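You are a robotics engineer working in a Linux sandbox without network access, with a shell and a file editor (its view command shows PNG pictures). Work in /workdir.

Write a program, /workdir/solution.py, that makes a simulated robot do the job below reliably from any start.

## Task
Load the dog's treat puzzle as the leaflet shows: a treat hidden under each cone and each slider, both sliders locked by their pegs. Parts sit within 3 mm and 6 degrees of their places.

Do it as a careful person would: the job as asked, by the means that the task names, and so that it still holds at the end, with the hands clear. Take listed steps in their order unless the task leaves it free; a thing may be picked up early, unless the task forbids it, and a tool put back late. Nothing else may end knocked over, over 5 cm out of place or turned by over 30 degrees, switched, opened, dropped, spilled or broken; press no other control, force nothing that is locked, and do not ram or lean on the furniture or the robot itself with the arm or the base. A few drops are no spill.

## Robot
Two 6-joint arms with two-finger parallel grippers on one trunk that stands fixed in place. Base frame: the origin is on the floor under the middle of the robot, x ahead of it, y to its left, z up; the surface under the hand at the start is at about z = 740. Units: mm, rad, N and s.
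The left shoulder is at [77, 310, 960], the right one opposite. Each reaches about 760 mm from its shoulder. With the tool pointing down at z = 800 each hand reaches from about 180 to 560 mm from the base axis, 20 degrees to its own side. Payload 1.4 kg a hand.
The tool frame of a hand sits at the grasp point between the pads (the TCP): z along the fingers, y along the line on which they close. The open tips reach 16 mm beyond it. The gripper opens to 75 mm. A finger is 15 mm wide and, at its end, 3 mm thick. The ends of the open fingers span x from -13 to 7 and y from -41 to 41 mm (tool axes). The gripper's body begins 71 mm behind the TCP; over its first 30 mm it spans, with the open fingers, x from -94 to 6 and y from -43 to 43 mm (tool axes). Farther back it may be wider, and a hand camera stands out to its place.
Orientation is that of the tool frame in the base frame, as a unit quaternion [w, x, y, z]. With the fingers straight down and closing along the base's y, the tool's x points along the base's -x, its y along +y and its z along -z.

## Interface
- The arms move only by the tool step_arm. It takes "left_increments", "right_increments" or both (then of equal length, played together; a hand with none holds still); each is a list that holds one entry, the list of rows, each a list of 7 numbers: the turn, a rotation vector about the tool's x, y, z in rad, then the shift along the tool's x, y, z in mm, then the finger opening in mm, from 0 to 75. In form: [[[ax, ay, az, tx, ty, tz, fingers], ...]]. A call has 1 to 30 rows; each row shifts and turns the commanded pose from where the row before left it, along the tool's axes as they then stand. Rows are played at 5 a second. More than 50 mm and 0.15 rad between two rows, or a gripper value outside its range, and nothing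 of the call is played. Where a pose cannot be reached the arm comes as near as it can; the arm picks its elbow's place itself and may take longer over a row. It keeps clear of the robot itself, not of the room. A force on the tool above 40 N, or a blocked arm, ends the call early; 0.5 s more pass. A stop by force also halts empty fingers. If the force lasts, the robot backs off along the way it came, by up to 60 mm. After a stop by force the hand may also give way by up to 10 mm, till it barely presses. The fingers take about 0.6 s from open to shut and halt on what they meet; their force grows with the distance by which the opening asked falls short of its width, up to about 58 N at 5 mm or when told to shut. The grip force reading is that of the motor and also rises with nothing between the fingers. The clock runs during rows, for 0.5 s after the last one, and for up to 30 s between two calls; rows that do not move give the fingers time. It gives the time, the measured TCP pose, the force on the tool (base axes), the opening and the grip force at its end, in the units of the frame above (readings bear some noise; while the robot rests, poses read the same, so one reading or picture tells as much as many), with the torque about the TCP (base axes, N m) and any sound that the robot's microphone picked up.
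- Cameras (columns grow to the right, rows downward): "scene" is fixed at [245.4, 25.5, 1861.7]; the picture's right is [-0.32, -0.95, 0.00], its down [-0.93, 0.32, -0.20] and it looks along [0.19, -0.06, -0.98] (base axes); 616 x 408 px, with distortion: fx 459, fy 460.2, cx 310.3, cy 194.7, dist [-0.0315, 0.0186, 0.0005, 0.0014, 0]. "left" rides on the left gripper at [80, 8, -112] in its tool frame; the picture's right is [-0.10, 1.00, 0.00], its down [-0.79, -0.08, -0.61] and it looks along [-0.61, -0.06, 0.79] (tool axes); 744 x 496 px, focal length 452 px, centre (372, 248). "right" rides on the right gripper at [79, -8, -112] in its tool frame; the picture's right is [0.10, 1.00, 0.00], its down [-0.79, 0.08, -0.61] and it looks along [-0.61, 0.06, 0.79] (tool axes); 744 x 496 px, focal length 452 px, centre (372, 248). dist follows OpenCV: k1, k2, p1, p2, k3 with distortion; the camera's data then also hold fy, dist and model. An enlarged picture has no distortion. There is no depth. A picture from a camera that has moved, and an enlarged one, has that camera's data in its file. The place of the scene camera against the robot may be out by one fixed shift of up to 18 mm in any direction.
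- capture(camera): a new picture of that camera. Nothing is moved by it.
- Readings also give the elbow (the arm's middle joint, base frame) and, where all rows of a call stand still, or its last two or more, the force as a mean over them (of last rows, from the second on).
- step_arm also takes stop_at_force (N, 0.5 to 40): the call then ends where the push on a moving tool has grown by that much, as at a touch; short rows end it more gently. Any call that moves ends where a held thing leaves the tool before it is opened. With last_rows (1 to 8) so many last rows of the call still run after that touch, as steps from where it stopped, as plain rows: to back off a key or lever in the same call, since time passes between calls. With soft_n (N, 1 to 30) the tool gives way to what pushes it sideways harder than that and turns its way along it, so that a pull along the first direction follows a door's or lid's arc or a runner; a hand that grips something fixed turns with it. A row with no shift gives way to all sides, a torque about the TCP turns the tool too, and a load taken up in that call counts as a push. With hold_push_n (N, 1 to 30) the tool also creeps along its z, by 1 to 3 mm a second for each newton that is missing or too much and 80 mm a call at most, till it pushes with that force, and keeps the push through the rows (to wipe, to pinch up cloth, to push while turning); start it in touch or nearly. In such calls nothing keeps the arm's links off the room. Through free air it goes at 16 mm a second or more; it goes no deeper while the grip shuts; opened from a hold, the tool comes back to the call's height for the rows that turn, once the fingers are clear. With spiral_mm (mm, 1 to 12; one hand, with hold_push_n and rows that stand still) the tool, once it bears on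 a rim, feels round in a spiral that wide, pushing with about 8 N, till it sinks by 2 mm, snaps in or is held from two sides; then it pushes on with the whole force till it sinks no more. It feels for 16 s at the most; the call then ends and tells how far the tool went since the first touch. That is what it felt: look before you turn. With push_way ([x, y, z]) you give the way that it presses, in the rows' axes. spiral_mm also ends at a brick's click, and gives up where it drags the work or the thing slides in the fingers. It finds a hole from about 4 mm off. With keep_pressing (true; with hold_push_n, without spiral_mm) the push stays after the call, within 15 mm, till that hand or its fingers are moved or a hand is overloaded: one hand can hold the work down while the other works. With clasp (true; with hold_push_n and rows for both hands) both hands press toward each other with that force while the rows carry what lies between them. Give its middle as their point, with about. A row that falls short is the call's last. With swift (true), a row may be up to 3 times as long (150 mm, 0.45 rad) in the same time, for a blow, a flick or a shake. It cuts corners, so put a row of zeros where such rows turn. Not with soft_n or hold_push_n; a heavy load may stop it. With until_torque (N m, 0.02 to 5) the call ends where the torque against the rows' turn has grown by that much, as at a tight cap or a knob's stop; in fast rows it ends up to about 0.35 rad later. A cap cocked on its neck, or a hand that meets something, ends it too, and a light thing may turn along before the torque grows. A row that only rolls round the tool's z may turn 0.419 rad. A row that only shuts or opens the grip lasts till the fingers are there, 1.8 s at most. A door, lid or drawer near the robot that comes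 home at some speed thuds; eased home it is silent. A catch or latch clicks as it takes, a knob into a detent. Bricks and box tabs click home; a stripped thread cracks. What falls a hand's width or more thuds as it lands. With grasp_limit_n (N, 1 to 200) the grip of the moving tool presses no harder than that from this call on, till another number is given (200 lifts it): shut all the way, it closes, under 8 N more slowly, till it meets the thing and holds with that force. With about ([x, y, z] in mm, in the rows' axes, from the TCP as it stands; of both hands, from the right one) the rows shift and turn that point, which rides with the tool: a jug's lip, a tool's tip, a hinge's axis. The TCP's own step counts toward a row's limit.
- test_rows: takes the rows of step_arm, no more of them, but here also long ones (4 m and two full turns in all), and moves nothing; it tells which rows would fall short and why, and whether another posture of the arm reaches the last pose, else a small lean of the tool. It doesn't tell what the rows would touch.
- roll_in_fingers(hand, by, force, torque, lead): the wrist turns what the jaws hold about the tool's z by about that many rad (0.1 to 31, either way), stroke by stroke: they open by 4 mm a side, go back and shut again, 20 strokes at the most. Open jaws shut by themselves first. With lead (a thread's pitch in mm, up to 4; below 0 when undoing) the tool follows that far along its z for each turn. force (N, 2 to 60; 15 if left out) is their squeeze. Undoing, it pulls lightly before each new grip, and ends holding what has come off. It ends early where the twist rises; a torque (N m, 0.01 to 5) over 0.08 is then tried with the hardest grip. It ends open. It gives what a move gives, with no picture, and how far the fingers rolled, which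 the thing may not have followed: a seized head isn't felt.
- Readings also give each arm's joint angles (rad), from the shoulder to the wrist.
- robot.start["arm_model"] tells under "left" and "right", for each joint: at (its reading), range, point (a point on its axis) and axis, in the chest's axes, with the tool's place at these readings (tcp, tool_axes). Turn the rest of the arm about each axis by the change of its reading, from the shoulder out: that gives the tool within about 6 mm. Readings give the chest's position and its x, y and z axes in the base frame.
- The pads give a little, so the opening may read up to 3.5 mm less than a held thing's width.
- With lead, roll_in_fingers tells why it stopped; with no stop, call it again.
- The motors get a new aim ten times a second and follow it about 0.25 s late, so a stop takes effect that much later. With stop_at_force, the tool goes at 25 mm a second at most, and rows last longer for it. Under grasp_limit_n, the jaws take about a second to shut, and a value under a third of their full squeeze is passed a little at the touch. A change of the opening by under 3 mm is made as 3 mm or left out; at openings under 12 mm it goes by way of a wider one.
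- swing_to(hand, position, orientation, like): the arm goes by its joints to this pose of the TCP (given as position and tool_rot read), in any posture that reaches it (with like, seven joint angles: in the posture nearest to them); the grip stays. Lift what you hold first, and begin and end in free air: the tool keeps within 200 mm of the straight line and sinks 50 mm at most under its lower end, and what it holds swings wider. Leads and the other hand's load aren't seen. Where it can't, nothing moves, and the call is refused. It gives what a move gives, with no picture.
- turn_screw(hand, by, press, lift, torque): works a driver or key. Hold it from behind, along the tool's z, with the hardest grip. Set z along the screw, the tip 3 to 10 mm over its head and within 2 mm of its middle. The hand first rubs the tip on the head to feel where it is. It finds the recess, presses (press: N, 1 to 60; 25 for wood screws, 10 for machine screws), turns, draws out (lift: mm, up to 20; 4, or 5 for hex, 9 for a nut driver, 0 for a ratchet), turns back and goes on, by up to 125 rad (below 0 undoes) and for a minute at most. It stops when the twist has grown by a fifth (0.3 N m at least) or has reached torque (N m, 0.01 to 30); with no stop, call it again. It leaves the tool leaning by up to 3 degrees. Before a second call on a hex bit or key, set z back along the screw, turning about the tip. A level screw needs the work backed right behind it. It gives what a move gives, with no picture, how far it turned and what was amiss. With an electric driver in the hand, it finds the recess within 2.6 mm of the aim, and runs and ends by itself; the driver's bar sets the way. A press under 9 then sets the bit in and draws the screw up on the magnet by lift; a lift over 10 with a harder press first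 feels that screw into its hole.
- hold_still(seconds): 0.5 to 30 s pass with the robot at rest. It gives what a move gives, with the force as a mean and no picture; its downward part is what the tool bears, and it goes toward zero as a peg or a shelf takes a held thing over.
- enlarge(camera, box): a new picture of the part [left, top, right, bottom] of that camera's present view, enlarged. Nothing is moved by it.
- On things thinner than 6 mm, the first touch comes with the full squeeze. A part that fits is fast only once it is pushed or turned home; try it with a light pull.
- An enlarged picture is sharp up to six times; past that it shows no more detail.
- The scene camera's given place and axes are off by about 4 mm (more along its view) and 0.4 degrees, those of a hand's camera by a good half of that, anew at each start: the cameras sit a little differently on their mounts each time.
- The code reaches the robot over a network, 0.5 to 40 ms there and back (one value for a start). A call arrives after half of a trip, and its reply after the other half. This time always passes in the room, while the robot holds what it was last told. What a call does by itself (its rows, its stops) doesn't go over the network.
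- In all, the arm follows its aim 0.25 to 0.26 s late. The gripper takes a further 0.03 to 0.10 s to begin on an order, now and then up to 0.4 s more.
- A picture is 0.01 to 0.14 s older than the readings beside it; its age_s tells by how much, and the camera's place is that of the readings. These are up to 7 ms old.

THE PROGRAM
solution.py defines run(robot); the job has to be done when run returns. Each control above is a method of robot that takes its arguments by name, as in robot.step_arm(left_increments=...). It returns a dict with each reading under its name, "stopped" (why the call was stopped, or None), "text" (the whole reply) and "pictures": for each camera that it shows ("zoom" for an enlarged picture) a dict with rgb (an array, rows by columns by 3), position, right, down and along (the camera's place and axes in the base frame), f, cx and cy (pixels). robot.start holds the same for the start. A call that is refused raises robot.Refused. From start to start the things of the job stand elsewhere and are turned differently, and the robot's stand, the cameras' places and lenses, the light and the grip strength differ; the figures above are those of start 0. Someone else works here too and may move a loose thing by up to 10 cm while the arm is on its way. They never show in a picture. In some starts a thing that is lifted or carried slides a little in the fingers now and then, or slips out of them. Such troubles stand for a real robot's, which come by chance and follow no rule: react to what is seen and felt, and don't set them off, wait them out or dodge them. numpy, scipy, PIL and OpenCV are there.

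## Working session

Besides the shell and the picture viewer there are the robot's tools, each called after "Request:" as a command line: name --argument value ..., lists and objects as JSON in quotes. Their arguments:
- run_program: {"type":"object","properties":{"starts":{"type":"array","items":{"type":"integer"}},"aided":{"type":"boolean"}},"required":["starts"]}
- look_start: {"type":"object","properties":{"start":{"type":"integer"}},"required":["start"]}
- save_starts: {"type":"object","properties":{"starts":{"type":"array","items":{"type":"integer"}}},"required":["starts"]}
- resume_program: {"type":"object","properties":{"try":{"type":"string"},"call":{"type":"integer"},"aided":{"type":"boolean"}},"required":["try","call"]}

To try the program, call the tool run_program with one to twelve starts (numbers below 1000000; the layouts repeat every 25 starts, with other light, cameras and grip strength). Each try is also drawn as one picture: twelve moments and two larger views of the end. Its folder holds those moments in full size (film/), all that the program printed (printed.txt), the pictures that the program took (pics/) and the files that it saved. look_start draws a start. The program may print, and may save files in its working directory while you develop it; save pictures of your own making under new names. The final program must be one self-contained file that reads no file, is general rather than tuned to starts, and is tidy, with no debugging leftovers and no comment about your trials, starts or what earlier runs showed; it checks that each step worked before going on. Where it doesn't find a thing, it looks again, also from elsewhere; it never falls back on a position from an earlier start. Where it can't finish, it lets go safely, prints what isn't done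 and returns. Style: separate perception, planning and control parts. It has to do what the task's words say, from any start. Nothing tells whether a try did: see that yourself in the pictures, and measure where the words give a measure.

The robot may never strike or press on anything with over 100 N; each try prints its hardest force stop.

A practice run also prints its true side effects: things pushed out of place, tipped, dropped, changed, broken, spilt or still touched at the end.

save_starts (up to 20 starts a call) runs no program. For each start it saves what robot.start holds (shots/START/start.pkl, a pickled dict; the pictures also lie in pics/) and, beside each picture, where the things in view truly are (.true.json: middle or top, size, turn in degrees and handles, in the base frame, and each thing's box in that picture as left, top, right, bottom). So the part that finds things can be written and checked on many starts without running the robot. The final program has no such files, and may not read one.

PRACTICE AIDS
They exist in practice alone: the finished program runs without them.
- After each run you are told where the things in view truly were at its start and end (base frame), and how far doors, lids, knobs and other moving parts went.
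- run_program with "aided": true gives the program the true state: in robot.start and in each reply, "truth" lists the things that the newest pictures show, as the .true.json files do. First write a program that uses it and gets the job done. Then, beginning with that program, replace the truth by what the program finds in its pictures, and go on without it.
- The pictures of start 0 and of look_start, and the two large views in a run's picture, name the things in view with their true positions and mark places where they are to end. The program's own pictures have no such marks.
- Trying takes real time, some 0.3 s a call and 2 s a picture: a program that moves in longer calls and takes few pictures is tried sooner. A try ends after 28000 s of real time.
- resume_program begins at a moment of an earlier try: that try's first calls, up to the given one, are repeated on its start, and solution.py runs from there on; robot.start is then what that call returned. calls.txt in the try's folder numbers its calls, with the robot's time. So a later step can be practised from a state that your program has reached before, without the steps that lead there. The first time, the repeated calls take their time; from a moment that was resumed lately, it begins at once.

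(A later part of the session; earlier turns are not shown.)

```bash
cd /workdir/dev; cat src/60_skills.py
```

```text
# ---------------------------------------------------------------- control: picking and placing

GENTLE, FIRM = 3, 20
MOST_GIVE = 17.0
SLIPS = np.array([moved(*GRIP_POINT + depth * CAMERA[:3, 2]) @ turned(Y, turn) @ moved(*-GRIP_POINT)
                  for depth, turn in grid((-7, 0, 7), np.radians(np.arange(-48, 49, 8)))])


class Handler:
    """Picks parts up and puts them down with one arm.

    `held` is the part in the fingers, in the tool frame, and `board` the board's pose as this hand last saw it.
    """

    def __init__(self, arm, world, planner):
        self.arm, self.hand, self.world, self.planner = arm, arm.hand, world, planner
        self.held = self.board = None

    def travel(self, *goals, rest=4):
        """Goes to the first of these poses to which there is a clear way."""
        arm = self.arm
        points = [body_points(self.hand, arm.read("width")), tip_points(arm.read("width"))]
        if self.held:
            points.append(apply(self.held.pose, self.held.shape.corners[::3]))
        arm.follow(self.planner.route(self.hand, arm.pose, goals, np.vstack(points)), rest=rest)
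        arm.resync()

    def retreat(self):
        if self.arm.pose[2, 3] < TABLE + 90:
            self.arm.rise(35)

    def fix_mount(self):
        """Finds where the camera sits on the hand, from how it sees the fingertips."""
        arm = self.arm
        for pose in self.planner.plain_views(self.hand):
            self.travel(pose)
            arm.look(self.world.bare)
            view = arm.look_closely(apply(arm.pose, tip_points(WIDE_OPEN + 10)))
            shift = fingertip_shift(view, arm.pose, arm.read("width"))
            if shift is not None:
                arm.mount = moved(*shift) @ arm.mount
                return

    def calibrate(self):
        """Learns the arm's errors from three views of the board."""
        self.fix_mount()
        arm, wanted = self.arm, 3
        for pose in self.planner.board_views(self.hand):
            with suppress(Setback):
                self.travel(pose, rest=6)
                view = arm.look(self.world.bare)
                self.accept_board(fit_board(view, search_board(view, self.world.board), [0.04] * 3 + [15] * 3))
                arm.calibration.learn(self.hand, arm.joints, apply(self.board, BOARD.outline),
                                      apply(self.world.board, BOARD.outline), [2, 2, 0.7])
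                wanted -= 1
            if not wanted:
                return
        raise Setback(f"the {self.hand} hand does not see the board")

    def look_around(self, pose):
        """Looks for the missing parts from this tool pose."""
        self.arm.opening = WIDE_OPEN
        self.travel(pose)
        self.world.add(self.world.find_loose(self.arm.look(), filter(self.world.missing, SHAPES), 8))

    def examine(self, thing, pose):
        """Looks from this tool pose at how a thing lies, and strikes it off the list if it is not there."""
        shape, world = thing.shape, self.world
        self.arm.opening, self.board = WIDE_OPEN, world.board
        self.travel(pose, rest=6)
        seen = world.find_loose(self.close_view(thing, 4), [shape], 8)
        found = min(seen, key=lambda other: length(other.middle - thing.middle), default=None)
        if found is None or length(found.middle - thing.middle) > 40:
            world.loose.remove(thing)
            return
        turn = 0.2 if found.on_board else 0.03
        thing.pose = self.measure(found, [turn, turn, 0.2, 5, 5, 3 if found.on_board else 1.5])
        if not thing.on_board:
            thing.pose = on_table(*thing.pose[:2, 3], heading(thing.pose)) if found.upright else shape.grounded(thing.pose, TABLE)

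    def close_view(self, thing, margin=1.2):
        """An enlarged view round a thing, with the placed parts in front of it marked as covered."""
        corners = apply(thing.pose, thing.shape.corners)
        view = self.arm.look_closely(thing.middle + margin * (corners - thing.middle))
        view.board = self.board
        for slot, place in self.world.placed.items():
            other = Thing(slot.shape, self.board @ place)
            if slot.shape is not TREAT and length(other.middle - view.eye) < length(thing.middle - view.eye) - 15:
                view.covered |= grown(view.silhouette(other.shape.pieces, other.pose), 6)
        return view

    @staticmethod
    def trusted(fit, shape):
        if fit.matched < 12 or fit.share < 0.45:
            raise Setback(f"the {shape.name} is not where it should be")
        return fit.pose

    def fit(self, thing, doubt, loyalty=1.0):
        """Fits a part to an enlarged picture; the doubts are along the hand's forward, sideways and upward axes."""
        view, stiffness = self.close_view(thing), stiffness_of(doubt, bearing(self.arm.pose))
        fit = fit_part(view, thing.shape, thing.pose, stiffness, loyalty)
        return fit if fit.share > 0.7 else best_of([fit, fit_shaded(view, thing.shape, thing.pose, stiffness)])

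    def measure(self, thing, doubt):
        return self.trusted(self.fit(thing, doubt), thing.shape)

    def measure_seated(self, slot):
        """Measures where the part in a slot sits."""
        self.track_board()
        near = self.world.placed[slot]
        fit = fit_seated(self.close_view(Thing(slot.shape, self.board @ near)), slot, near)
        self.world.placed[slot] = inverse(self.board) @ self.trusted(fit, slot.shape)

    def find_board(self):
        self.accept_board(refind_board(self.arm.look(), self.world.board))

    def track_board(self):
        view = self.arm.look()
        fit = fit_board(view, self.board, [0.004] * 3 + [1.5] * 3, (8, 6, 4, 3, 2, 2))
        self.accept_board(fit if fit.share > 0.8 else best_of([fit, refind_board(view, self.world.board)]))

    def accept_board(self, fit):
        if fit.matched < 30 or fit.share < 0.5:
            raise Setback("the board is not where it should be")
        self.board = fit.pose

    def pick(self, thing, grip, width):
        arm, shape = self.arm, thing.shape
        arm.opening, self.board = pick_opening(thing, width), self.world.board
        self.travel(look_pose(thing.pose @ grip), rest=8)
        view = arm.look()
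        slid = slide_onto(view, shape, thing.pose, part_mask(view, shape))
        if slid.share < (0.3 if thing.on_board else 0.5):
            raise Setback(f"the {shape.name} is not where it should be")
        seen, turn = Thing(shape, slid.pose), 0.04 if thing.on_board else 0.012
        seen.pose = self.measure(seen, [turn, turn, 0.1, 6, 6, 4])
        arm.move(seen.pose @ grip @ moved(0, 0, -LOOK_BACK / 2), rest=4)
        arm.resync()
        seen.pose = self.measure(seen, [turn, turn, 0.05, 3, 3, 3])
        for _ in range(4):
            arm.move(seen.pose @ grip, stride=5, rest=2)
            seen.pose = self.measure(seen, [turn, turn, 0.05, 2, 2, 2])
            miss = (seen.pose @ grip - arm.pose)[:3, 3]
            if length(miss) < 1.6 and abs(miss[2]) < (0.7 if shape is TREAT else 1.6):
                break
        self.close_on(seen, width, GENTLE if shape is TREAT else FIRM)
        self.world.loose.remove(thing)
        arm.rise(25)
        self.check_held(sideways=1.5)

    def close_on(self, thing, width, force):
        """Shuts the fingers on a thing, and opens them again if they do not stop at this width."""
        arm, opening = self.arm, self.arm.opening
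        arm.set_opening(0, grasp_limit_n=force)
        if not -4.5 < arm.read("width") - width < 2.5:
            arm.set_opening(opening)
            raise Setback(f"the {thing.shape.name} is not in the fingers")
        self.held = Thing(thing.shape, between_fingers(thing.shape, inverse(arm.pose) @ thing.pose))

    def holds(self):
        """Whether a part is in the fingers; one that has gone is forgotten."""
        if self.arm.read("width") < 5:
            self.held = None
        return self.held is not None

    def check_held(self, sideways=0.3):
        """Measures how the part sits in the fingers, and seeks it all round if it does not show where it was."""
        name = self.held.shape.name
        if not self.holds():
            raise Setback(f"the {name} has slipped out of the fingers")
        shape, tool, doubt = self.held.shape, self.arm.pose, [0.015, 0.04, 0.05, 2, sideways, 2]
        squeezed = tool @ squeeze(shape, self.arm.read("width"))
        before = Thing(shape, squeezed @ self.held.pose)
        fit = self.fit(before, doubt, loyalty=1.05)
        if fit.share < 0.75:
            view = self.close_view(before, 2)
            sought = search_part(view, shape, squeezed @ SLIPS @ self.held.pose,
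                                 stiffness_of([0.015, 0.15, 0.05, 8, 1, 8], bearing(tool)))
            again = self.fit(Thing(shape, sought.pose), doubt)
            if again.share * colour_match(view, shape, again) > (fit.share + 0.08) * colour_match(view, shape, fit):
                fit = again
        change = change_between(before.pose, self.trusted(fit, shape))
        self.held.pose = inverse(tool) @ nudged(tool @ self.held.pose, change)
        if length(change[:3]) > 0.1 or length(change[3:]) > 5:
            raise Slip(f"the {shape.name} has shifted in the fingers")

    def tool_for(self, place, height=0.0):
        """The tool pose that brings the held part this high over a place on the board."""
        return self.board @ raised(place, height) @ inverse(self.held.pose)

    def on_board(self):
        return inverse(self.board) @ self.arm.pose @ self.held.pose

    def miss(self, place):
        """How far the held part is from a place, along the board's axes."""
        return (self.on_board() - place)[:3, 3]

    def align(self, place, tolerance):
        """Servos the held part to a place above the board."""
        for _ in range(6):
            self.arm.move(self.tool_for(place), stride=5, rest=2)
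            self.arm.resync()
            self.track_board()
            self.check_held()
            if np.all(np.abs(self.miss(place)) < tolerance):
                break

    def place(self, slot):
        shape = slot.shape
        grips = turned(Z, spins(shape)) @ inverse(self.held.pose)
        spin = self.planner.best_spin(self.planner.slot_costs(self.hand, slot, grips), shape)
        entry = slot.entry @ spin
        self.board = self.world.board
        self.travel(self.tool_for(entry, 85 - entry[2, 3]), rest=6)
        self.find_board()
        self.check_held()
        self.align(raised(entry, BOARD.TOP + 7 - entry[2, 3]), (2, 2, 3))
        if shape is TREAT:
            self.align(raised(entry, drop_height(entry @ inverse(self.held.pose))), (0.9, 0.9, 0.8))
        else:
            self.insert(entry, slot.rim - entry[2, 3])
        self.world.placed[slot] = entry
        if shape is SLIDER:
            self.arm.set_opening(SLIDER.width + 6)
            self.held = None
            self.slide(slot)
        else:
            self.release(shape)

    def insert(self, place, depth):
        """Lowers the held part past the rim, which is this far above its place; where it catches, it is moved round."""
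        tolerance = (1.5, 0.6, 2) if self.held.shape is SLIDER else (0.8, 0.8, 2)
        for radius in (2, 2.5, 3.5, 3.5):
            self.align(raised(place, depth + 3), tolerance)
            self.arm.move(self.tool_for(place, depth - 6), stride=1.5, rest=1)
            if self.miss(place)[2] > depth - 3.8:
                self.arm.stir(radius)
            if self.miss(place)[2] < depth - 2.5 and self.seat(place, depth):
                return
        raise Setback(f"the {self.held.shape.name} does not go in")

    def seat(self, place, depth):
        """Presses the held part straight down from where it is; tells whether it went in."""
        for press in (1.5, 4.5):
            self.arm.move(raised(self.arm.pose, -self.miss(place)[2] - press), stride=1.5, rest=1)
            self.track_board()
            self.check_held()
            if not 2 < self.miss(place)[2] < depth - 4:
                break
        return self.miss(place)[2] < depth - 7

    def slide(self, slot):
        """Takes the slider between the fingers lightly and slides it under the lips, up to the channel's end."""
        arm, placed = self.arm, self.world.placed
        self.measure_seated(slot)
        outward, home = np.sign(slot.home[0, 3]), slot.home @ turned(Z, np.pi * (placed[slot][0, 0] < 0))
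        try:
            self.close_on(Thing(SLIDER, self.board @ placed[slot]), SLIDER.width, GENTLE)
            for _ in range(6):
                left = self.world.offset(slot)[0] * outward
                goal = left - 24 if left > 22 else -7
                arm.move(self.tool_for(moved(outward * goal, 0, 0) @ home, -1.5), stride=3, rest=2)
                self.track_board()
                placed[slot] = moved(outward * max(self.miss(home)[0] * outward, 0), 0, 0) @ home
                if goal < 0:
                    break
            arm.relax()
        finally:
            self.release(SLIDER)

    def reach_slider(self, slot, grip):
        """Brings the open fingers round the knob of a slider that sits in its channel."""
        arm, placed = self.arm, self.world.placed
        arm.opening = SLIDER.width + 14
        self.travel(self.world.board @ moved(*placed[slot][:3, 3] + 50 * UP) @ grip, rest=6)
        self.find_board()
        for height in (22, 0):
            self.measure_seated(slot)
            arm.move(self.board @ moved(*placed[slot][:3, 3] + height * UP) @ grip, stride=5, rest=2)

    def centre_treat(self, slot, touch):
        """Strokes a treat towards the middle of its well with the shut fingertips, which carry it part of their way."""
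        arm, world = self.arm, self.world
        top = slot.home[:3, 3] + TREAT.height * UP
        arm.opening = 0.0
        self.travel(world.board @ moved(*top + 60 * UP) @ touch, rest=6)
        self.find_board()
        carry, press, look_height = 0.4, 0.5, 8 + 70 * max(np.pi - lean(touch) - 0.3, 0)
        for _ in range(6):
            offset = np.append(world.offset(slot), 0)
            stroke = -unit(offset) * min(length(offset) / carry, 14)
            start = top + offset - stroke / 2
            arm.move(self.board @ moved(*start + 5 * UP) @ touch, stride=6, rest=2)
            arm.resync()
            self.track_board()
            arm.move(self.board @ moved(*start - press * UP) @ touch, stride=1.5, rest=1)
            self.drag(inverse(touch), start + stroke)
            arm.rise(look_height, stride=4, rest=2)
            self.measure_seated(slot)
            if length(world.offset(slot)) < AIMED_FIT - 0.6:
                break
            carry = np.clip((world.offset(slot) - offset[:2]) @ stroke[:2] / (stroke @ stroke), 0.05, 1)
            press += 0.6 * (carry < 0.06)
        arm.rise(25)

    def drag(self, contact, goal):
        """Draws a point of the tool that rests on something to a place over the board, making up for the arm's give."""
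        def way_left():
            self.track_board()
            return (goal - (inverse(self.board) @ self.arm.pose @ contact)[:3, 3]) * (1, 1, 0)

        left, give = way_left(), np.zeros(3)
        for _ in range(6):
            step = unit(left) * min(length(left), MOST_GIVE - length(give))
            if step @ unit(left) < 1:
                break
            self.arm.sweep(self.board[:3, :3] @ step)
            expected, left = left - step, way_left()
            give += left - expected
        self.arm.sweep(self.board[:3, :3] @ -give)

    def free_opening(self, shape):
        """An opening at which the fingers are clear of the part between them."""
        return min(max(shape.width, self.arm.read("width")) + (TREAT_SLACK if shape is TREAT else RELEASE_SLACK), WIDE_OPEN)

    def release(self, shape):
        self.arm.set_opening(self.free_opening(shape))
        self.held = None
        self.arm.rise(28, stride=5)

    def set_down(self, spot):
        shape = self.held.shape
        self.board = self.world.board
        self.travel(raised(self.landing(spot), 25))
        self.check_held()
        self.arm.move(raised(self.landing(spot), -2), stride=3, rest=2)
        self.release(shape)
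        self.world.loose.append(Thing(shape, spot))

    def landing(self, spot):
        cost, tool = self.planner.landing(self.hand, self.held, self.free_opening(self.held.shape), spot)
        if not np.isfinite(cost):
            raise Setback(f"the {self.held.shape.name} cannot be put down as it is held")
        return tool

    def let_go(self):
        """Lowers the held part, as it is held, onto the table below and opens the fingers."""
        arm, shape = self.arm, self.held.shape
        points = np.vstack([apply(self.held.pose, shape.corners), body_points(self.hand, WIDE_OPEN),
                            tip_points(arm.read("width"))])
        arm.move(raised(arm.pose, TABLE + 1 - apply(arm.pose, points)[:, 2].min()), stride=4, rest=2)
        self.release(shape)
```

```bash
cd /workdir/dev; cat src/70_job.py
```

```text
# ---------------------------------------------------------------- control: the job

MOST_STEPS, MOST_SETBACKS, MOST_CORRECTIONS, MOST_SEARCHES = 100, 12, 4, 2
PATIENCE = 4


class Job:
    """Surveys the table and carries out one step at a time until the puzzle is loaded."""

    def __init__(self, robot):
        self.scene, self.calibration = SceneCamera(robot), Calibration()
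        self.world = World(self.scene.table)
        self.planner = Planner(self.world, self.calibration)
        self.handlers = {hand: Handler(Arm(robot, hand, self.calibration), self.world, self.planner) for hand in SIDE}
        self.parked, self.calibrated, self.corrections, self.vain_searches = set(), set(), Counter(), 0
        self.working = self.reached_for = None
        self.setbacks = []

    def use(self, hand):
        self.park(but=hand)
        self.parked.discard(hand)
        self.working = self.handlers[hand]
        return self.working

    def park(self, but=None):
        """Takes the hands out of the way; one that holds a part waits low over the table."""
        for hand in sorted(set(SIDE) - self.parked - {but}):
            handler, eye = self.handlers[hand], self.scene.pose[:3, 3]
            handler.retreat()
            if handler.holds():
                handler.travel(*self.planner.waiting_poses(hand, handler.arm.pose, eye)[:12], rest=1)
            else:
                handler.travel(*self.planner.parking_poses(hand, eye), rest=1)
                self.parked.add(hand)

    def look(self, points):
        view = self.scene.look(points)
        for hand, handler in self.handlers.items():
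            view.covered |= view.silhouette(arm_pieces(hand, self.calibration.true_joints(hand, handler.arm.pose)), np.eye(4))
        return view

    def survey(self):
        self.park()
        view = self.look(apply(self.world.table, grid((TABLE_NEAR, TABLE_FAR), (-570, 570), (0, 100))))
        self.locate_board(view)
        if self.reached_for:
            self.inspect_slots()
        self.list_things(view)

    def locate_board(self, view):
        world, leaflet = self.world, find_leaflet(view)
        world.leaflet = world.leaflet if leaflet is None else leaflet
        world.mask_surroundings(view, 1)
        fit = find_board(view, [0.005, 0.005, 0.1, 15, 15, 12 if world.board is None else 0.1])
        if fit is None:
            raise Setback("the board is not to be seen")
        if world.board is None:
            view.pose = self.scene.pose = raised(self.scene.pose, TABLE - fit.pose[2, 3])
        world.board = on_table(*fit.pose[:2, 3], heading(fit.pose))

    def look_at_board(self):
        view = self.look(apply(self.world.board, BOARD.block.pieces[0] * (1.08, 1.1, 1.8)))
        view.board = fit_board(view, self.world.board, [0.002, 0.002, 0.004, 1, 1, 0.1], (6, 4, 3, 2, 2)).pose
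        return view

    def inspect_slots(self):
        """Finds which slots hold their parts, and how; what is covered or out of sight counts as unchanged."""
        world, view = self.world, self.look_at_board()
        for slot in sorted(SLOTS, key=lambda slot: slot.cover is not None):
            around = apply(view.board @ world.placed.get(slot, slot.home), circle(slot.shape.radius, slot.shape.height, 8))
            if slot.cover not in world.placed and not view.lookup(view.covered, view.pixels(around), True).any():
                world.placed[slot] = find_in_slot(view, slot)
                if world.placed[slot] is None:
                    del world.placed[slot]

    def list_things(self, view):
        """Lists the loose parts; where too few show, those known from before are taken to be still there."""
        world = self.world
        before, world.loose = world.loose, world.find_loose(view, SHAPES, 2)
        world.add([thing for thing in before if thing is not self.reached_for and world.missing(thing.shape)])
        world.hidden = view.lookup(view.covered, view.pixels(world.spots), True) | ~view.shows(world.spots)

    def calibrate(self, hand):
        """Calibrates an arm against the board, which has to stay put meanwhile."""
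        board = self.world.board
        self.calibration.forget(hand)
        self.use(hand).calibrate()
        self.world.platform = self.calibration.robot_pose
        self.survey()
        if length(apply(self.world.board, BOARD.outline) - apply(board, BOARD.outline)).max() < 3:
            self.calibrated.add(hand)

    def search(self):
        """Looks over the table with the hands' cameras until no part is missing."""
        self.vain_searches += 1
        for hand, pose in self.planner.search_views(12):
            self.use(hand).look_around(pose)
            if not any(map(self.world.missing, SHAPES)):
                self.vain_searches = 0
                break

    def correct(self, slot):
        self.corrections[slot] += 1
        if slot.shape is TREAT:
            hand, touch = self.planner.stroking(slot)
            self.use(hand).centre_treat(slot, touch)
            if slot in self.world.askew(TREAT):
                raise Setback(f"the {slot.name} is still off the middle of its well")
        else:
            hand, grip = self.planner.sliding(slot)
            self.use(hand).reach_slider(slot, grip)
            self.use(hand).slide(slot)

    def examine(self, thing):
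        """Finds exactly how a thing lies: in a well with the scene camera, elsewhere with a hand's."""
        well = self.world.well_under(thing)
        if well:
            self.park()
            thing.pose = fit_tipped(self.look_at_board(), well).pose
        else:
            hand, pose = self.planner.close_look(thing)
            self.use(hand).examine(thing, pose)

    def fetch(self, shape):
        """Brings one part of this shape on its way; those that may have fallen come first."""
        for thing in [thing for thing in self.world.loose if thing.shape is shape and self.planner.doubtful(thing)]:
            self.examine(thing)
            if thing in self.world.loose and (thing.on_board or not thing.upright):
                transfer = self.planner.retrieval(thing, self.planner.free_spots(3, thing))
                if transfer:
                    return self.carry_out(transfer)
        return self.carry_out(self.planner.next_transfer(shape))

    def carry_out(self, transfer):
        handler = self.use(transfer.hand)
        if not handler.held:
            self.reached_for = transfer.thing
            handler.pick(transfer.thing, transfer.grip, transfer.width)
        if transfer.slot:
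            handler.place(transfer.slot)
        else:
            handler.set_down(transfer.spot)

    def next_step(self):
        """What is to be done next, or None."""
        for hand, handler in self.handlers.items():
            if hand not in self.calibrated:
                return partial(self.calibrate, hand)
            if handler.holds():
                return partial(self.carry_out, self.planner.onward(hand, handler.held, handler.free_opening(handler.held.shape)))
        if any(map(self.world.missing, SHAPES)) and self.vain_searches < MOST_SEARCHES:
            return self.search
        for shape in SHAPES:
            for slot in self.world.askew(shape):
                if shape in (TREAT, SLIDER) and self.corrections[slot] < MOST_CORRECTIONS:
                    return partial(self.correct, slot)
            if self.world.vacant(shape):
                return partial(self.fetch, shape)
        return None

    def step(self):
        """Looks at the scene, unless a slip is all that has happened, and does one step; tells whether there was one."""
        self.working = None
        if len(self.setbacks) >= PATIENCE:
            self.empty_hands()
        if not (self.setbacks and isinstance(self.setbacks[-1], Slip) and any(map(Handler.holds, self.handlers.values()))):
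            self.survey()
        action = self.next_step()
        if action:
            action()
        return action is not None

    def empty_hands(self):
        """Puts down on bare table whatever is held."""
        self.park()
        for handler in filter(Handler.holds, self.handlers.values()):
            handler.let_go()
            self.setbacks = self.setbacks[-1:]

    def do(self):
        for _ in range(MOST_STEPS):
            try:
                if not self.step():
                    break
                self.setbacks = []
            except Setback as setback:
                print(f"Looking again: {setback}.")
                if self.working and not isinstance(setback, Slip):
                    self.planner.mishaps.append((self.working.hand, self.working.arm.pose))
                self.setbacks.append(setback)
                if len(self.setbacks) == MOST_SETBACKS:
                    break
        self.finish()

    def finish(self):
        """Puts down whatever is still held, clears the hands and tells what is not done."""
        for action in (self.empty_hands, self.park):
            with suppress(Setback):
                action()
        undone = [f"the {slot.name} is not in its place" for slot in SLOTS
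                  if slot not in self.world.placed or length(self.world.offset(slot)) > 3]
        print("Not done: " + "; ".join(undone) + "." if undone else "The puzzle is loaded.")


def run(robot):
    Job(robot).do()
```

```bash
cd /workdir/dev; sed -n 205,330p src/20_models.py; sed -n 1,270p src/40_planning.py
```

```text
class Thing:
    shape: Shape
    pose: np.ndarray

    @property
    def middle(self):
        return (self.pose @ self.shape.middle)[:3, 3]

    @property
    def upright(self):
        return lean(self.pose) < 0.1

    @property
    def on_board(self):
        return apply(self.pose, self.shape.corners)[:, 2].min() > TABLE + 6


class Board:
    """The puzzle board: x runs along its channels, and z = 0 is its underside."""
    HALF_LENGTH, HALF_WIDTH, TOP, LIP, SEAT, FLOOR = 160.0, 100.0, 33.0, 29.0, 22.0, 8.3
    CHANNEL_Y, CHANNEL_END, LIP_END, ENTRY_HALF, LIP_HALF = 50.0, 19.8, 100.1, 22.68, 17.62
    WELL_X, WELL_RADIUS, PEG_X, PEG_RADIUS = 48.0, 17.25, 90.0, 11.34
    POCKET_X, POCKET_Y, POCKET_RADIUS = 95.0, -50.0, 24.25

    def __init__(self):
        self.outline = np.array([(x * self.HALF_LENGTH, y * self.HALF_WIDTH, self.TOP)
                                 for x, y in ((1, 1), (-1, 1), (-1, -1), (1, -1))])
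        self.block = Block(np.vstack([self.outline, self.outline * (1, 1, 0)]))
        groups = list(self._lines()) + list(self._rims())
        self.points, self.outward = (np.vstack([group[i] for group in groups]) for i in (0, 1))
        self.outer = np.concatenate([np.full(len(group[0]), group[2]) for group in groups])

    def _lines(self):
        top, middle, end = self.TOP, self.CHANNEL_Y, self.HALF_LENGTH
        entry, lip = self.ENTRY_HALF, self.LIP_HALF
        lines = [((end, -99, top), (end, middle - entry - 1, top), (1, 0), True),
                 ((end, middle + entry + 1, top), (end, 99, top), (1, 0), True),
                 ((end, middle - entry + 2, self.SEAT), (end, middle + entry - 2, self.SEAT), (1, 0), True),
                 ((self.CHANNEL_END, middle - lip + 1, top), (self.CHANNEL_END, middle + lip - 1, top), (1, 0), False)]
        for s in (1, -1):
            lines += [((0, s * self.HALF_WIDTH, top), (end - 1, s * self.HALF_WIDTH, top), (0, s), True),
                      ((self.LIP_END + 1, middle + s * entry, top), (end - 1, middle + s * entry, top), (0, -s), False),
                      ((self.CHANNEL_END + 1, middle + s * lip, top), (self.LIP_END - 1, middle + s * lip, top),
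                       (0, -s), False),
                      ((self.LIP_END, middle + s * (lip + 1), top), (self.LIP_END, middle + s * (entry - 1), top),
                       (1, 0), False)]
        for (start, stop, outward, outer), mirror in itertools.product(lines, ([1, 1, 1], [-1, 1, 1])):
            points = along(start, stop, 5 if outer else 3.5)
            yield points * mirror, np.tile((*outward, 0.0), (len(points), 1)) * mirror, outer

    def _rims(self):
        rims = [(s * self.POCKET_X, self.POCKET_Y, z, r) for s in (-1, 0, 1)
                for z, r in ((self.TOP, self.POCKET_RADIUS), (self.SEAT, self.WELL_RADIUS))]
        rims += [(s * x, self.CHANNEL_Y, self.SEAT, r) for s in (-1, 1)
                 for x, r in ((self.WELL_X, self.WELL_RADIUS), (self.PEG_X, self.PEG_RADIUS))]
        for x, y, z, radius in rims:
            rim = circle(radius, 0, round(1.8 * radius))
            yield rim + (x, y, z), -unit(rim), False

    def surface(self, points, margin=0.0):
        """Height of the board under these points, with its walls moved out by the margin."""
        x, y = np.abs(points[..., 0]), points[..., 1]
        across = np.abs(y - self.CHANNEL_Y)
        pocket = np.hypot(np.minimum(x, np.abs(x - self.POCKET_X)), y - self.POCKET_Y) + margin
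        channel = (x > self.CHANNEL_END + margin) & (
            across + margin < np.where(x > self.LIP_END + margin, self.ENTRY_HALF, self.LIP_HALF))
        hole = ((pocket < self.WELL_RADIUS) | (np.hypot(x - self.WELL_X, across) + margin < self.WELL_RADIUS)
                | (np.hypot(x - self.PEG_X, across) + margin < self.PEG_RADIUS))
        beside = (x > self.HALF_LENGTH + margin) | (np.abs(y) > self.HALF_WIDTH + margin)
        return np.select([beside, hole, channel | (pocket < self.POCKET_RADIUS)], [0, self.FLOOR, self.SEAT], self.TOP)

    def shown(self, points, eye):
        """Which of these points the board itself does not hide from the eye."""
        points = points + 0.6 * UP
        reach = np.clip((self.TOP - points[:, 2]) / np.maximum(eye[2] - points[:, 2], 1e-3), 0, 1)
        rays = points[:, None] + (eye - points)[:, None] * np.outer(reach, np.linspace(0, 1, 12))[..., None]
        return np.all(self.surface(rays) <= np.maximum(rays[..., 2], 0), 1)


BOARD = Board()
PLATFORM = Block(grid([-150, 172], [-438, 438], [800, 860]))
RAILING = Block(grid([-400, 1200], [-1200, -TABLE_HALF_WIDTH - 5], [-100, 900]))
LEAFLET = Block([(x, y, z) for x, z in ((-2, 0), (136, 272), (195, 0)) for y in (-212, 212)])
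LEAFLET_MARKS = {"cone": [(-87, 42), (-127, 42), (-167, 42), (63, 74), (30, 65), (-3, 57), (112, 124)],
                 "slider": [(-107, 85), (-148, 85)], "wood": [(-107, 60), (-147, 60), (-70, 30), (-185, 30)]}
LEAFLET_LEAN = np.radians(26.8)


@dataclass(eq=False)
class Slot:
    """A part's place on the board: where it is lowered past the rim, and where it ends."""
    name: str
    shape: Shape
    entry: np.ndarray
    home: np.ndarray
    rim: float
    cover: "Slot" = None


def puzzle_slots():
    def drop_in(name, shape, x, y, floor, rim, cover=None):
        return Slot(name, shape, moved(x, y, floor), moved(x, y, floor), rim, cover)

    b, slots = BOARD, []
    for number, s in enumerate((-1, 1), 1):
        slider = Slot(f"slider {number}", SLIDER, *(moved(s * x, b.CHANNEL_Y, b.SEAT) for x in (134, b.WELL_X)), b.TOP)
        slots += [drop_in(f"treat under {slider.name}", TREAT, s * b.WELL_X, b.CHANNEL_Y, b.FLOOR, b.TOP, slider),
                  slider, drop_in(f"peg behind {slider.name}", PEG, s * b.PEG_X, b.CHANNEL_Y, b.FLOOR, b.SEAT)]
    for number, s in enumerate((-1, 0, 1), 1):
        cone = drop_in(f"cone {number}", CONE, s * b.POCKET_X, b.POCKET_Y, b.SEAT, b.TOP)
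        slots += [drop_in(f"treat under {cone.name}", TREAT, s * b.POCKET_X, b.POCKET_Y, b.FLOOR, b.TOP, cone), cone]
    return slots


SLOTS = puzzle_slots()


# ---------------------------------------------------------------- planning

TILTS = np.radians([*range(-35, 50, 5), *np.arange(50, 66, 1.5)])
AZIMUTHS = np.radians(np.arange(0, 360, 10))
ALL_TILTS = np.radians(np.arange(-85, 141, 5))
GRIP_POINT = np.array([-1.5, 0.0, 7.0])
EASY_ROOM = np.array([0.5, 0.5, 0.9, 0.6, 0.7, 0.6])
LEAST_ROOM = np.array([0.1, 0.1, 0.42, 0.14, 0.12, 0.06])
FOLDED = np.array([0, -0.2, 2.05, 1.1, 0, 0])
RELEASE_SLACK = 10.0
TREAT_SLACK = 3.5
LOOK_BACK = 40.0
DETOUR_COST = 1.2
ELBOW_ROOM = 190.0
AIMED_FIT = 2.2


class World:
    """What stands where: the loose things, and for each filled slot its part's pose on the board.

    `hidden` tells which of the table's `spots` the scene camera cannot see.
    """

    def __init__(self, table):
        self.table, self.platform, self.board, self.leaflet = table, np.eye(4), None, None
        self.loose, self.placed = [], {}
        self.spots = apply(table, grid(range(180, 830, 30), range(-540, 541, 30), [8]))
        self.hidden = np.zeros(len(self.spots), bool)

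    def vacant(self, shape):
        return [slot for slot in SLOTS if slot.shape is shape and slot not in self.placed]

    def missing(self, shape):
        return len(self.vacant(shape)) > sum(thing.shape is shape for thing in self.loose)

    def add(self, things):
        """Takes in those of these things that are not known yet."""
        self.loose += [thing for thing in things if all(length((thing.pose - other.pose)[:2, 3]) > 22
                                                        for other in self.parts() if other.shape is thing.shape)]

    def neighbours(self, thing):
        """The other loose parts near a thing, first those between it and the robot."""
        near = [other for other in self.loose if 0 < length(other.middle - thing.middle) < ELBOW_ROOM]
        return sorted(near, key=lambda other: length(other.middle - thing.middle + (70, 0, 0)))

    def well_under(self, thing):
        """The vacant well into which a loose treat has fallen, or None."""
        middle = apply(inverse(self.board), [thing.middle])[0]
        return next((slot for slot in self.vacant(TREAT) if thing.shape is TREAT
                     and length((middle - slot.home[:3, 3])[:2]) < 9), None)

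    def offset(self, slot):
        return (self.placed[slot] - slot.home)[:2, 3]

    def askew(self, shape):
        return [slot for slot in self.placed if slot.shape is shape and length(self.offset(slot)) > AIMED_FIT]

    def parts(self, without=None):
        """All parts but one loose thing or the part in one slot."""
        return [thing for thing in self.loose if thing is not without] + [
            Thing(slot.shape, self.board @ place) for slot, place in self.placed.items() if slot is not without]

    def mask_surroundings(self, view, margin):
        """Marks in a view the platform, the leaflet, and all that is beside the table."""
        pixels = np.stack(np.meshgrid(*map(np.arange, view.size)), -1)
        view.covered |= ~over_table(self.table, view.at_height(pixels, TABLE + 20))
        for solid, pose in ((PLATFORM, self.platform), (LEAFLET, self.leaflet)):
            if pose is not None:
                view.covered |= grown(view.silhouette(solid.pieces, pose), margin)

    def find_loose(self, view, shapes, margin):
        """The parts of these shapes that show in a view, other than those in their slots."""
        self.mask_surroundings(view, margin)
        view.board = self.board
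        for slot, place in self.placed.items():
            view.covered |= grown(view.silhouette(slot.shape.pieces, self.board @ place), margin)
        return [thing for shape in shapes for thing in find_things(view, shape)]

    def clearance(self, points, without=None, board=True):
        """For each set of points, the least distance from the things on and around the table."""
        solids = [(PLATFORM, self.platform), (RAILING, self.table), (LEAFLET, self.leaflet),
                  (BOARD.block, self.board if board else None)]
        solids += [(thing.shape, thing.pose) for thing in self.parts(without)]
        distance = np.full(points.shape[:-1], 60.0)
        for solid, pose in solids:
            if pose is not None:
                corners = apply(pose, np.vstack(solid.pieces))
                near = np.all((points > corners.min(0) - 60) & (points < corners.max(0) + 60), -1)
                distance[near] = np.minimum(distance[near], solid.distance(apply(inverse(pose), points[near])))
        return distance.min(-1)

    def bare(self, spots):
        return over_table(self.table, spots, 40) & (self.clearance(spots[:, None]) > 45) & (spots[:, 0] < 640)


@dataclass
class Transfer:
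    """One pick and place; the part goes into the slot, or with no slot onto the table at the spot."""
    cost: float
    hand: str
    thing: Thing
    grip: np.ndarray
    width: float
    slot: Slot = None
    spot: np.ndarray = None


def cheapest(transfers):
    return min((transfer for transfer in transfers if np.isfinite(transfer.cost)), key=lambda way: way.cost, default=None)


def cheapest_grip(thing, grips, width, hand, costs, **target):
    index = np.unravel_index(costs.argmin(), costs.shape)
    return Transfer(costs[index], hand, thing, grips[index], width, **target)


def look_pose(tools):
    """From where the hand looks at a part before it moves in to grip it."""
    return raised(tools @ moved(0, 0, -LOOK_BACK), 12)


def pick_opening(thing, width):
    return min(width + (9 if thing.on_board else 20), WIDE_OPEN)


def grips_at(tip_height, tilts=TILTS):
    """Tool poses in a part's frame, by tilt and azimuth."""
    tilt = tilts[:, None]
    height = tip_height + 9 * np.cos(tilt) + np.where(tilt > 0, 7, -5) * np.sin(tilt)
    return moved(0, 0, height) @ pointing(AZIMUTHS, tilt) @ moved(*-GRIP_POINT)


def all_grips(shape, width, tip_height):
    """Grips from any side; those in which the pads would not meet the part at this width are not numbers."""
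    grips = grips_at(tip_height, ALL_TILTS)
    clear = shape.distance(apply(grips, finger_points(width + 1, range(0, 72, 4)))).min(-1) > 0
    meets = shape.distance(apply(grips, grid((-8, -4, 0, 4), [width / 2 - 1], (4, 8, 12)))).min(-1) < 0
    square = (shape is not SLIDER or width == shape.width) | (np.abs(np.sin(2 * AZIMUTHS)) < 0.1)
    return np.where((clear & meets & square)[..., None, None], grips, np.nan)


def spins(shape):
    """The turns about its own axis that leave a part looking the same."""
    return np.array([0, np.pi]) if shape is SLIDER else AZIMUTHS


def over_spins(shape, costs):
    """For each grip, the least cost over the turns that leave the part looking the same."""
    steps = np.rint(spins(shape) / AZIMUTHS[1]).astype(int)
    return np.min([np.roll(costs, step, -1) for step in steps], 0)


def finger_lift(tools, opening, gap=0.0):
    """How far above these poses, given in the board's frame, the fingers have to stay to leave this gap."""
    points = apply(tools, finger_points(opening, (0, 2, 4, 6, 8, 10, 12, 15, 19, 25, 35)))
    return np.maximum((BOARD.surface(points, 1.2) + gap - points[..., 2]).max(-1), 0)


def drop_height(tools):
    """From how high over its place a treat has to be let go, given the tool poses that would put it there."""
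    return finger_lift(tools, TREAT.width + TREAT_SLACK, 1.6)


def varied(tools, merit, count):
    """Poses of high merit that differ from each other, the best first."""
    chosen = []
    for _ in range(count):
        chosen.append(tools[merit.argmax()])
        apart = length(tools[:, :3, 3] - chosen[-1][:3, 3]) / 90, length(tools[:, :3, 1] - chosen[-1][:3, 1]) / 0.6
        merit = merit * (1 - 0.7 * np.exp(-np.hypot(*apart) ** 2))
    return chosen


class Planner:
    """Chooses parts, hands, grips and paths, and shuns the hands and tool poses listed in `mishaps`."""

    def __init__(self, world, calibration):
        self.world, self.calibration = world, calibration
        self.mishaps = []

    def strain(self, hand, tools):
        """Grows as the joints near their limits or the elbow straightens; infinite beyond reach."""
        room = self.calibration.room(hand, self.calibration.read_joints(hand, tools))
        return np.where(np.all(room > LEAST_ROOM, -1), 4 * np.sum(np.maximum(1 - room / EASY_ROOM, 0) ** 2, -1), np.inf)

    def effort(self, hand, tools, opening, without=None, at_board=False):
        """The cost of working at these tool poses: joint strain, tilt, and nearness to other things."""
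        cost = self.strain(hand, tools) + 0.3 * self.strain(hand, raised(tools, 35))
        usable = np.isfinite(cost) & (tools[..., 2, 2] < -0.3) & (np.abs(tools[..., 2, 1]) < 0.5)
        cost[~usable], tools = np.inf, tools[usable]
        body, tips = apply(tools, body_points(hand, opening)), apply(tools, tip_points(opening))
        room = np.min([self.world.clearance(body, without), body[..., 2].min(-1) - TABLE,
                       self.world.clearance(tips, without, board=not at_board)], 0)
        cost[usable] += np.where((room > 3) & (tips[..., 2].min(-1) > TABLE + 1.5),
                                 2 * np.maximum(1 - room / 20, 0) ** 2, np.inf)
        cost[usable] += 0.6 * (tool_tilt(tools) - 0.25) ** 2 + 8 * tools[:, 2, 1] ** 2
        for other, pose in self.mishaps:
            alike = (other == hand) * np.exp((np.sum(tools[:, :3, :3] * pose[:3, :3], (1, 2)) - 3) / 0.3)
            cost[usable] += (0.1 + 0.6 * alike) * np.exp(-(length(tools[:, :2, 3] - pose[:2, 3]) / 70) ** 2)
        return cost

    def blindness(self, tools, point, without, board):
        """The cost of other things standing between the hand's camera and a point."""
        rays = ((tools @ CAMERA)[..., None, :3, 3] - point) * np.linspace(0.2, 1, 10)[:, None]
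        return 3 * np.clip(1 - self.world.clearance(point + rays, without, board) / 20, 0, 1.5) ** 2

    def pick_costs(self, hand, thing, grips, width):
        tools, opening = thing.pose @ grips, pick_opening(thing, width)
        cost = np.maximum(self.effort(hand, tools, opening, thing, thing.on_board),
                          self.effort(hand, look_pose(tools), opening, thing) - 1)
        usable = np.isfinite(cost)
        cost[usable] += self.blindness(look_pose(tools[usable]), apply(thing.pose, [8 * UP])[0], thing, not thing.on_board)
        if thing.on_board:
            cost[usable] += np.where(finger_lift(inverse(self.world.board) @ tools[usable], opening) > 0, np.inf, 0)
        return cost

    def slot_costs(self, hand, slot, grips):
        """The cost of putting a part into a slot with these grips; a flat view of the board counts against them."""
        board, opening = self.world.board, slot.shape.width + RELEASE_SLACK
        flat_view = 12 * np.maximum(tool_tilt(grips) - 0.52, 0) ** 2
        if slot.shape is TREAT:
            lift = drop_height(slot.home @ grips)
            return flat_view + 0.25 * np.maximum(lift - 9, 0) + self.effort(hand, board @ raised(slot.home @ grips, lift), opening, None, True)
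        places = (slot.entry, slot.home) if slot.shape is SLIDER else (slot.home,)
        cost = np.max([self.effort(hand, board @ place @ grips, opening, None, True) for place in places], 0)
        rim = apply(board, [(*slot.entry[:2, 3], slot.rim)])[0]
        return (cost + flat_view + 0.3 * self.blindness(board @ slot.entry @ grips, rim, None, False)
                + np.where(finger_lift(slot.home @ grips, opening) > 0, np.inf, 0))

    def free_spots(self, count, without=None):
        """Places on the table with room around them, the best first."""
        spots = grid(np.arange(270, 520, 30), np.arange(-330, 200, 30), [TABLE + 5])
        room = np.minimum(self.world.clearance(spots[:, None] + circle(45, 0, 8), without), 45)
        reach = np.max([length(spots[:, :2] - shoulder(hand)[:2]) for hand in SIDE], 0)
        merit, chosen = np.where(room > 8, room - np.maximum(reach - 420, 0) / 4, -np.inf), []
        while len(chosen) < count and np.isfinite(merit.max()):
            chosen.append(spots[merit.argmax()])
            merit[length(spots - chosen[-1]) < 80] = -np.inf
        return [on_table(x, y, 0) for x, y, _ in chosen]

    def next_transfer(self, shape):
        """The first move of the cheapest way to bring loose parts of this shape into their slots."""
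        loose = [thing for thing in self.world.loose if thing.shape is shape]
        slots, grips, spots = self.world.vacant(shape), grips_at(shape.tip_height), self.free_spots(3)
        picks = {thing: {hand: self.pick_costs(hand, thing, grips, shape.width) for hand in SIDE}
                 for thing in loose if thing.upright and not thing.on_board}
        things = [thing for thing in picks if np.isfinite(list(picks[thing].values())).any()]
        if not things:
            return self.last_resort(shape, loose)
        ends = {(hand, slot): over_spins(shape, self.slot_costs(hand, slot, grips)) for hand in SIDE for slot in slots}
        stops = [{hand: self.pick_costs(hand, Thing(shape, spot), grips, shape.width) for hand in SIDE} for spot in spots]
        options = {}
        for thing, slot in itertools.product(things, slots):
            transfer = partial(cheapest_grip, thing, grips, shape.width)
            ways = [transfer(hand, picks[thing][hand] + ends[hand, slot], slot=slot) for hand in SIDE]
            for (spot, stop), step in itertools.product(zip(spots, stops), range(18 if shape is SLIDER else 1)):
                stop = {hand: np.roll(costs, -step, -1) for hand, costs in stop.items()}
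                onward = DETOUR_COST + min((stop[hand] + ends[hand, slot]).min() for hand in SIDE)
                ways += [transfer(hand, picks[thing][hand] + over_spins(shape, stop[hand]) + onward,
                                  spot=spot @ turned(Z, AZIMUTHS[step])) for hand in SIDE]
            options[thing, slot] = min(ways, key=lambda way: way.cost)
        costs = np.array([[min(options[thing, slot].cost, 100) for slot in slots] for thing in things])
        best = cheapest(options[things[i], slots[j]] for i, j in zip(*linear_sum_assignment(costs)))
        if best is None:
            raise Setback(f"the place of a {shape.name} is out of reach")
        return best

    def last_resort(self, shape, things):
        """For parts that no usual grip gets at: a transfer that retrieves one, or else clears a neighbour away."""
        transfers = (self.retrieval(thing, self.free_spots(3, thing)) for thing in things)
```

```bash
cd /workdir/dev; cat src/50_arm.py; cat res.py build.py; ls ../runs/041_start85/state | tr '\n' ' '; cat ../runs/041_start85/printed.txt
```

```text
# ---------------------------------------------------------------- control: one arm

LAST_ROOM = np.array([0.02, 0.02, 0.28, 0.02, 0.02, 0.02])


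class Arm:
    """Moves one arm to true poses and looks through its camera."""

    def __init__(self, robot, hand, calibration):
        self.robot, self.hand, self.calibration = robot, hand, calibration
        self.reply = robot.start
        self.command = self.reading
        self.opening = WIDE_OPEN
        self.picture = robot.start["pictures"][hand]
        self.mount = inverse(self.reading) @ camera_pose(self.picture)
        self.whites = []

    def read(self, name):
        return self.reply[f"{self.hand}_{name}"]

    @property
    def reading(self):
        pose = moved(*self.read("position"))
        pose[:3, :3] = Rotation.from_quat(np.roll(self.read("tool_rot"), -1)).as_matrix()
        return pose

    @property
    def joints(self):
        return joint_angles(self.hand, self.reading)

    @property
    def pose(self):
        return self.calibration.true_pose(self.hand, self.joints)

    def play(self, commands, **options):
        """Plays one row for each commanded pose."""
        for first in range(0, len(commands), 30):
            rows = []
            for command in commands[first:first + 30]:
                step = inverse(self.command) @ command
                row = [*Rotation.from_matrix(step[:3, :3]).as_rotvec(), *step[:3, 3], self.opening]
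                rows.append([float(value) for value in row])
                self.command = command
            try:
                self.reply = self.robot.step_arm(**{f"{self.hand}_increments": [rows]}, **options)
                trouble = self.reply["stopped"] or next((name for name in self.reply if "out of reach" in name), None)
            except self.robot.Refused as refusal:
                trouble = str(refusal)
            if trouble:
                self.command = self.reading
                raise Setback(f"the {self.hand} arm's move ended early ({trouble})")

    def resync(self):
        """In free air: takes up half of the drift between the supposed command and the reading."""
        self.command = nudged(self.command, change_between(self.command, self.reading) / 2)

    def relax(self):
        """Takes the command back to where the tool has come to rest."""
        self.play(list(straight(self.command, self.reading, 4)[1:]))

    def sweep(self, shift):
        """Shifts the command slowly from where it is, so that a push against something is kept."""
        self.play(list(straight(self.command, moved(*shift) @ self.command, int(length(shift)) + 2)[1:]))

    def stir(self, radius):
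        """Takes the command slowly round a level circle and back, keeping the push."""
        ring = circle(radius, 0, 16)
        shifts = np.vstack([ring[0] / 2, ring, ring[0], ring[0] / 2, np.zeros((2, 3))])
        self.play(list(moved(*shifts.T) @ self.command))

    def wait(self, rows=2, **options):
        self.play([self.command] * rows, **options)

    def set_opening(self, opening, **options):
        self.opening = float(opening)
        self.wait(3, **options)

    def follow(self, path, stride=25.0, rest=0, **options):
        """Goes along a path of joint readings, more slowly where the elbow is nearly straight."""
        poses = tool_pose(self.hand, path)
        stretch = 1 / np.sin(np.maximum(path[:, 2] - ELBOW_KINK, 0.1) / 2)
        turns = Rotation.from_matrix(np.swapaxes(poses[1:, :3, :3], 1, 2) @ poses[:-1, :3, :3]).magnitude()
        effort = np.max([length(np.diff(poses[:, :3, 3], axis=0)) / stride, turns / 0.09,
                         np.abs(np.diff(path, axis=0)).max(1) / 0.11, np.abs(np.diff(stretch)) / 0.15], 0)
        effort = np.concatenate([[0], np.cumsum(effort + 1e-9)])
        count = int(effort[-1]) + 1
        marks = np.append(np.arange(0.5, count), [count] * (1 + rest)) * effort[-1] / count
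        rows = np.stack([np.interp(marks, effort, column) for column in path.T], 1)
        self.play(list(tool_pose(self.hand, rows)), **options)

    def move(self, goal, stride=10.0, rest=1, **options):
        """Goes straight to a true pose."""
        if not self.reaches(goal):
            raise Setback(f"the {self.hand} arm does not reach there")
        self.follow(self.calibration.read_joints(self.hand, straight(self.pose, goal)), stride, rest, **options)

    def reaches(self, goal):
        here, there = self.calibration.room(self.hand, self.calibration.read_joints(self.hand, np.array([self.pose, goal])))
        return np.all(there > np.minimum(LAST_ROOM, here - 0.01))

    def rise(self, height, stride=6.0, rest=1):
        """Goes up; where the arm cannot go straight up, it gives way to the side as little as it has to."""
        shifts = np.vstack([circle(0, height, 1)] + [circle(share * height, height, 12) for share in (0.2, 0.5, 1)])
        goals = moved(*shifts.T) @ self.pose
        self.move(next(filter(self.reaches, goals), goals[0]), stride, rest)

    def view(self, picture):
        pose = self.pose @ self.mount
        view = View(picture, pose, np.median(self.whites, 0) if self.whites else np.ones(3))
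        fingers = [np.vstack([finger_corners(self.read("width"), side, depth) for depth in (0, 70)]) for side in (1, -1)]
        body = grid([-94, 8], [-70, 70], [-52, -70])
        view.covered = grown(view.silhouette(fingers + [body], self.pose), int(view.focal / 110))
        return view

    def look(self, bare=None):
        """A new view; given a test for spots of bare table, the white balance is learnt from it."""
        picture = self.robot.capture(camera=self.hand)["pictures"][self.hand]
        white = table_white(picture, self.pose @ self.mount, bare) if bare else None
        if white is not None:
            self.whites.append(white)
        return self.view(picture)

    def look_closely(self, points):
        """An enlarged view that holds these points."""
        lens = Lens(self.picture, self.pose @ self.mount)
        return self.view(enlarged(self.robot, self.hand, lens, points))


import sys,os
os.system('python3 /workdir/dev/build.py')
run,n=sys.argv[1:3]
open('/workdir/solution.py','w').write(f'''import sys
sys.path.insert(0,'/workdir/dev')
from trc import *
def run(robot):
    job,_=restore(Proxy(robot),'/workdir/runs/{run}/state/{int(n):04d}_step.pkl')
    job.setbacks=[]
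    {sys.argv[3] if len(sys.argv)>3 else 'pass'}
    job.do()
''')
import glob,sys
src=''.join(open(f).read() for f in sorted(glob.glob('/workdir/dev/src/[0-9]*.py'))).rstrip()+'\n'
open('/workdir/dev/sol.py','w').write(src)
if len(sys.argv)>1:
    if sys.argv[1]=='final': open('/workdir/solution.py','w').write(src)
    else: open('/workdir/solution.py','w').write("import sys\nsys.path.insert(0,'/workdir/dev')\n"+open('/workdir/dev/'+sys.argv[1]+'.py').read())
0000_step.pkl 0030_step.pkl 0049_step.pkl 0066_place.pkl 0096_placed.pkl 0096_step.pkl 0118_place.pkl 0138_placed.pkl 0138_step.pkl 0160_place.pkl 0174_placed.pkl 0174_step.pkl 0201_place.pkl 0229_placed.pkl 0229_step.pkl 0251_step.pkl 0273_step.pkl 0295_step.pkl 0317_step.pkl 0339_step.pkl 0363_step.pkl 0391_step.pkl 0413_step.pkl 0435_step.pkl 0457_step.pkl 0479_step.pkl 0507_step.pkl 0527_step.pkl 0542_step.pkl 0563_step.pkl 0578_step.pkl 0599_step.pkl 0623_step.pkl 0654_step.pkl 0674_step.pkl 0688_step.pkl 0701_step.pkl 0713_step.pkl 0742_step.pkl 0774_step.pkl 0802_step.pkl 0816_step.pkl 0838_step.pkl 0862_step.pkl 0886_step.pkl Looking again: the treat is not in the fingers.
Looking again: the treat is not in the fingers.
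Looking again: the treat is not in the fingers.
Looking again: the treat is not in the fingers.
Looking again: the treat is not in the fingers.
Looking again: the treat is not in the fingers.
Looking again: the treat is not in the fingers.
Looking again: the treat is not in the fingers.
Looking again: the treat is not in the fingers.
Looking again: the treat is not in the fingers.
Looking again: the treat is not in the fingers.
Looking again: the treat is not in the fingers.
Looking again: the left arm's move ended early (left hand out of reach, approached as far as the arm can).
Looking again: the treat is not in the fingers.
Looking again: the left arm's move ended early (left hand out of reach, approached as far as the arm can).
Looking again: the treat is not in the fingers.
Looking again: the left arm's move ended early (stopped in row 3 (left hand): the held thing left the tool; the commanded pose is now the measured one).
Looking again: the treat is not in the fingers.
Looking again: no loose treat is to be seen.
Looking again: no loose treat is to be seen.
Looking again: no loose treat is to be seen.
Looking again: the treat is not in the fingers.
Looking again: the treat is not in the fingers.
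Looking again: the treat is not in the fingers.
Looking again: no loose treat is to be seen.
Looking again: the treat is not in the fingers.
Looking again: the treat is not in the fingers.
Looking again: the treat is not in the fingers.
Looking again: the treat is not in the fingers.
Not done: the treat under slider 1 is not in its place; the slider 1 is not in its place; the peg behind slider 1 is not in its place; the slider 2 is not in its place; the peg behind slider 2 is not in its place; the cone 1 is not in its place; the cone 2 is not in its place; the cone 3 is not in its place.
```

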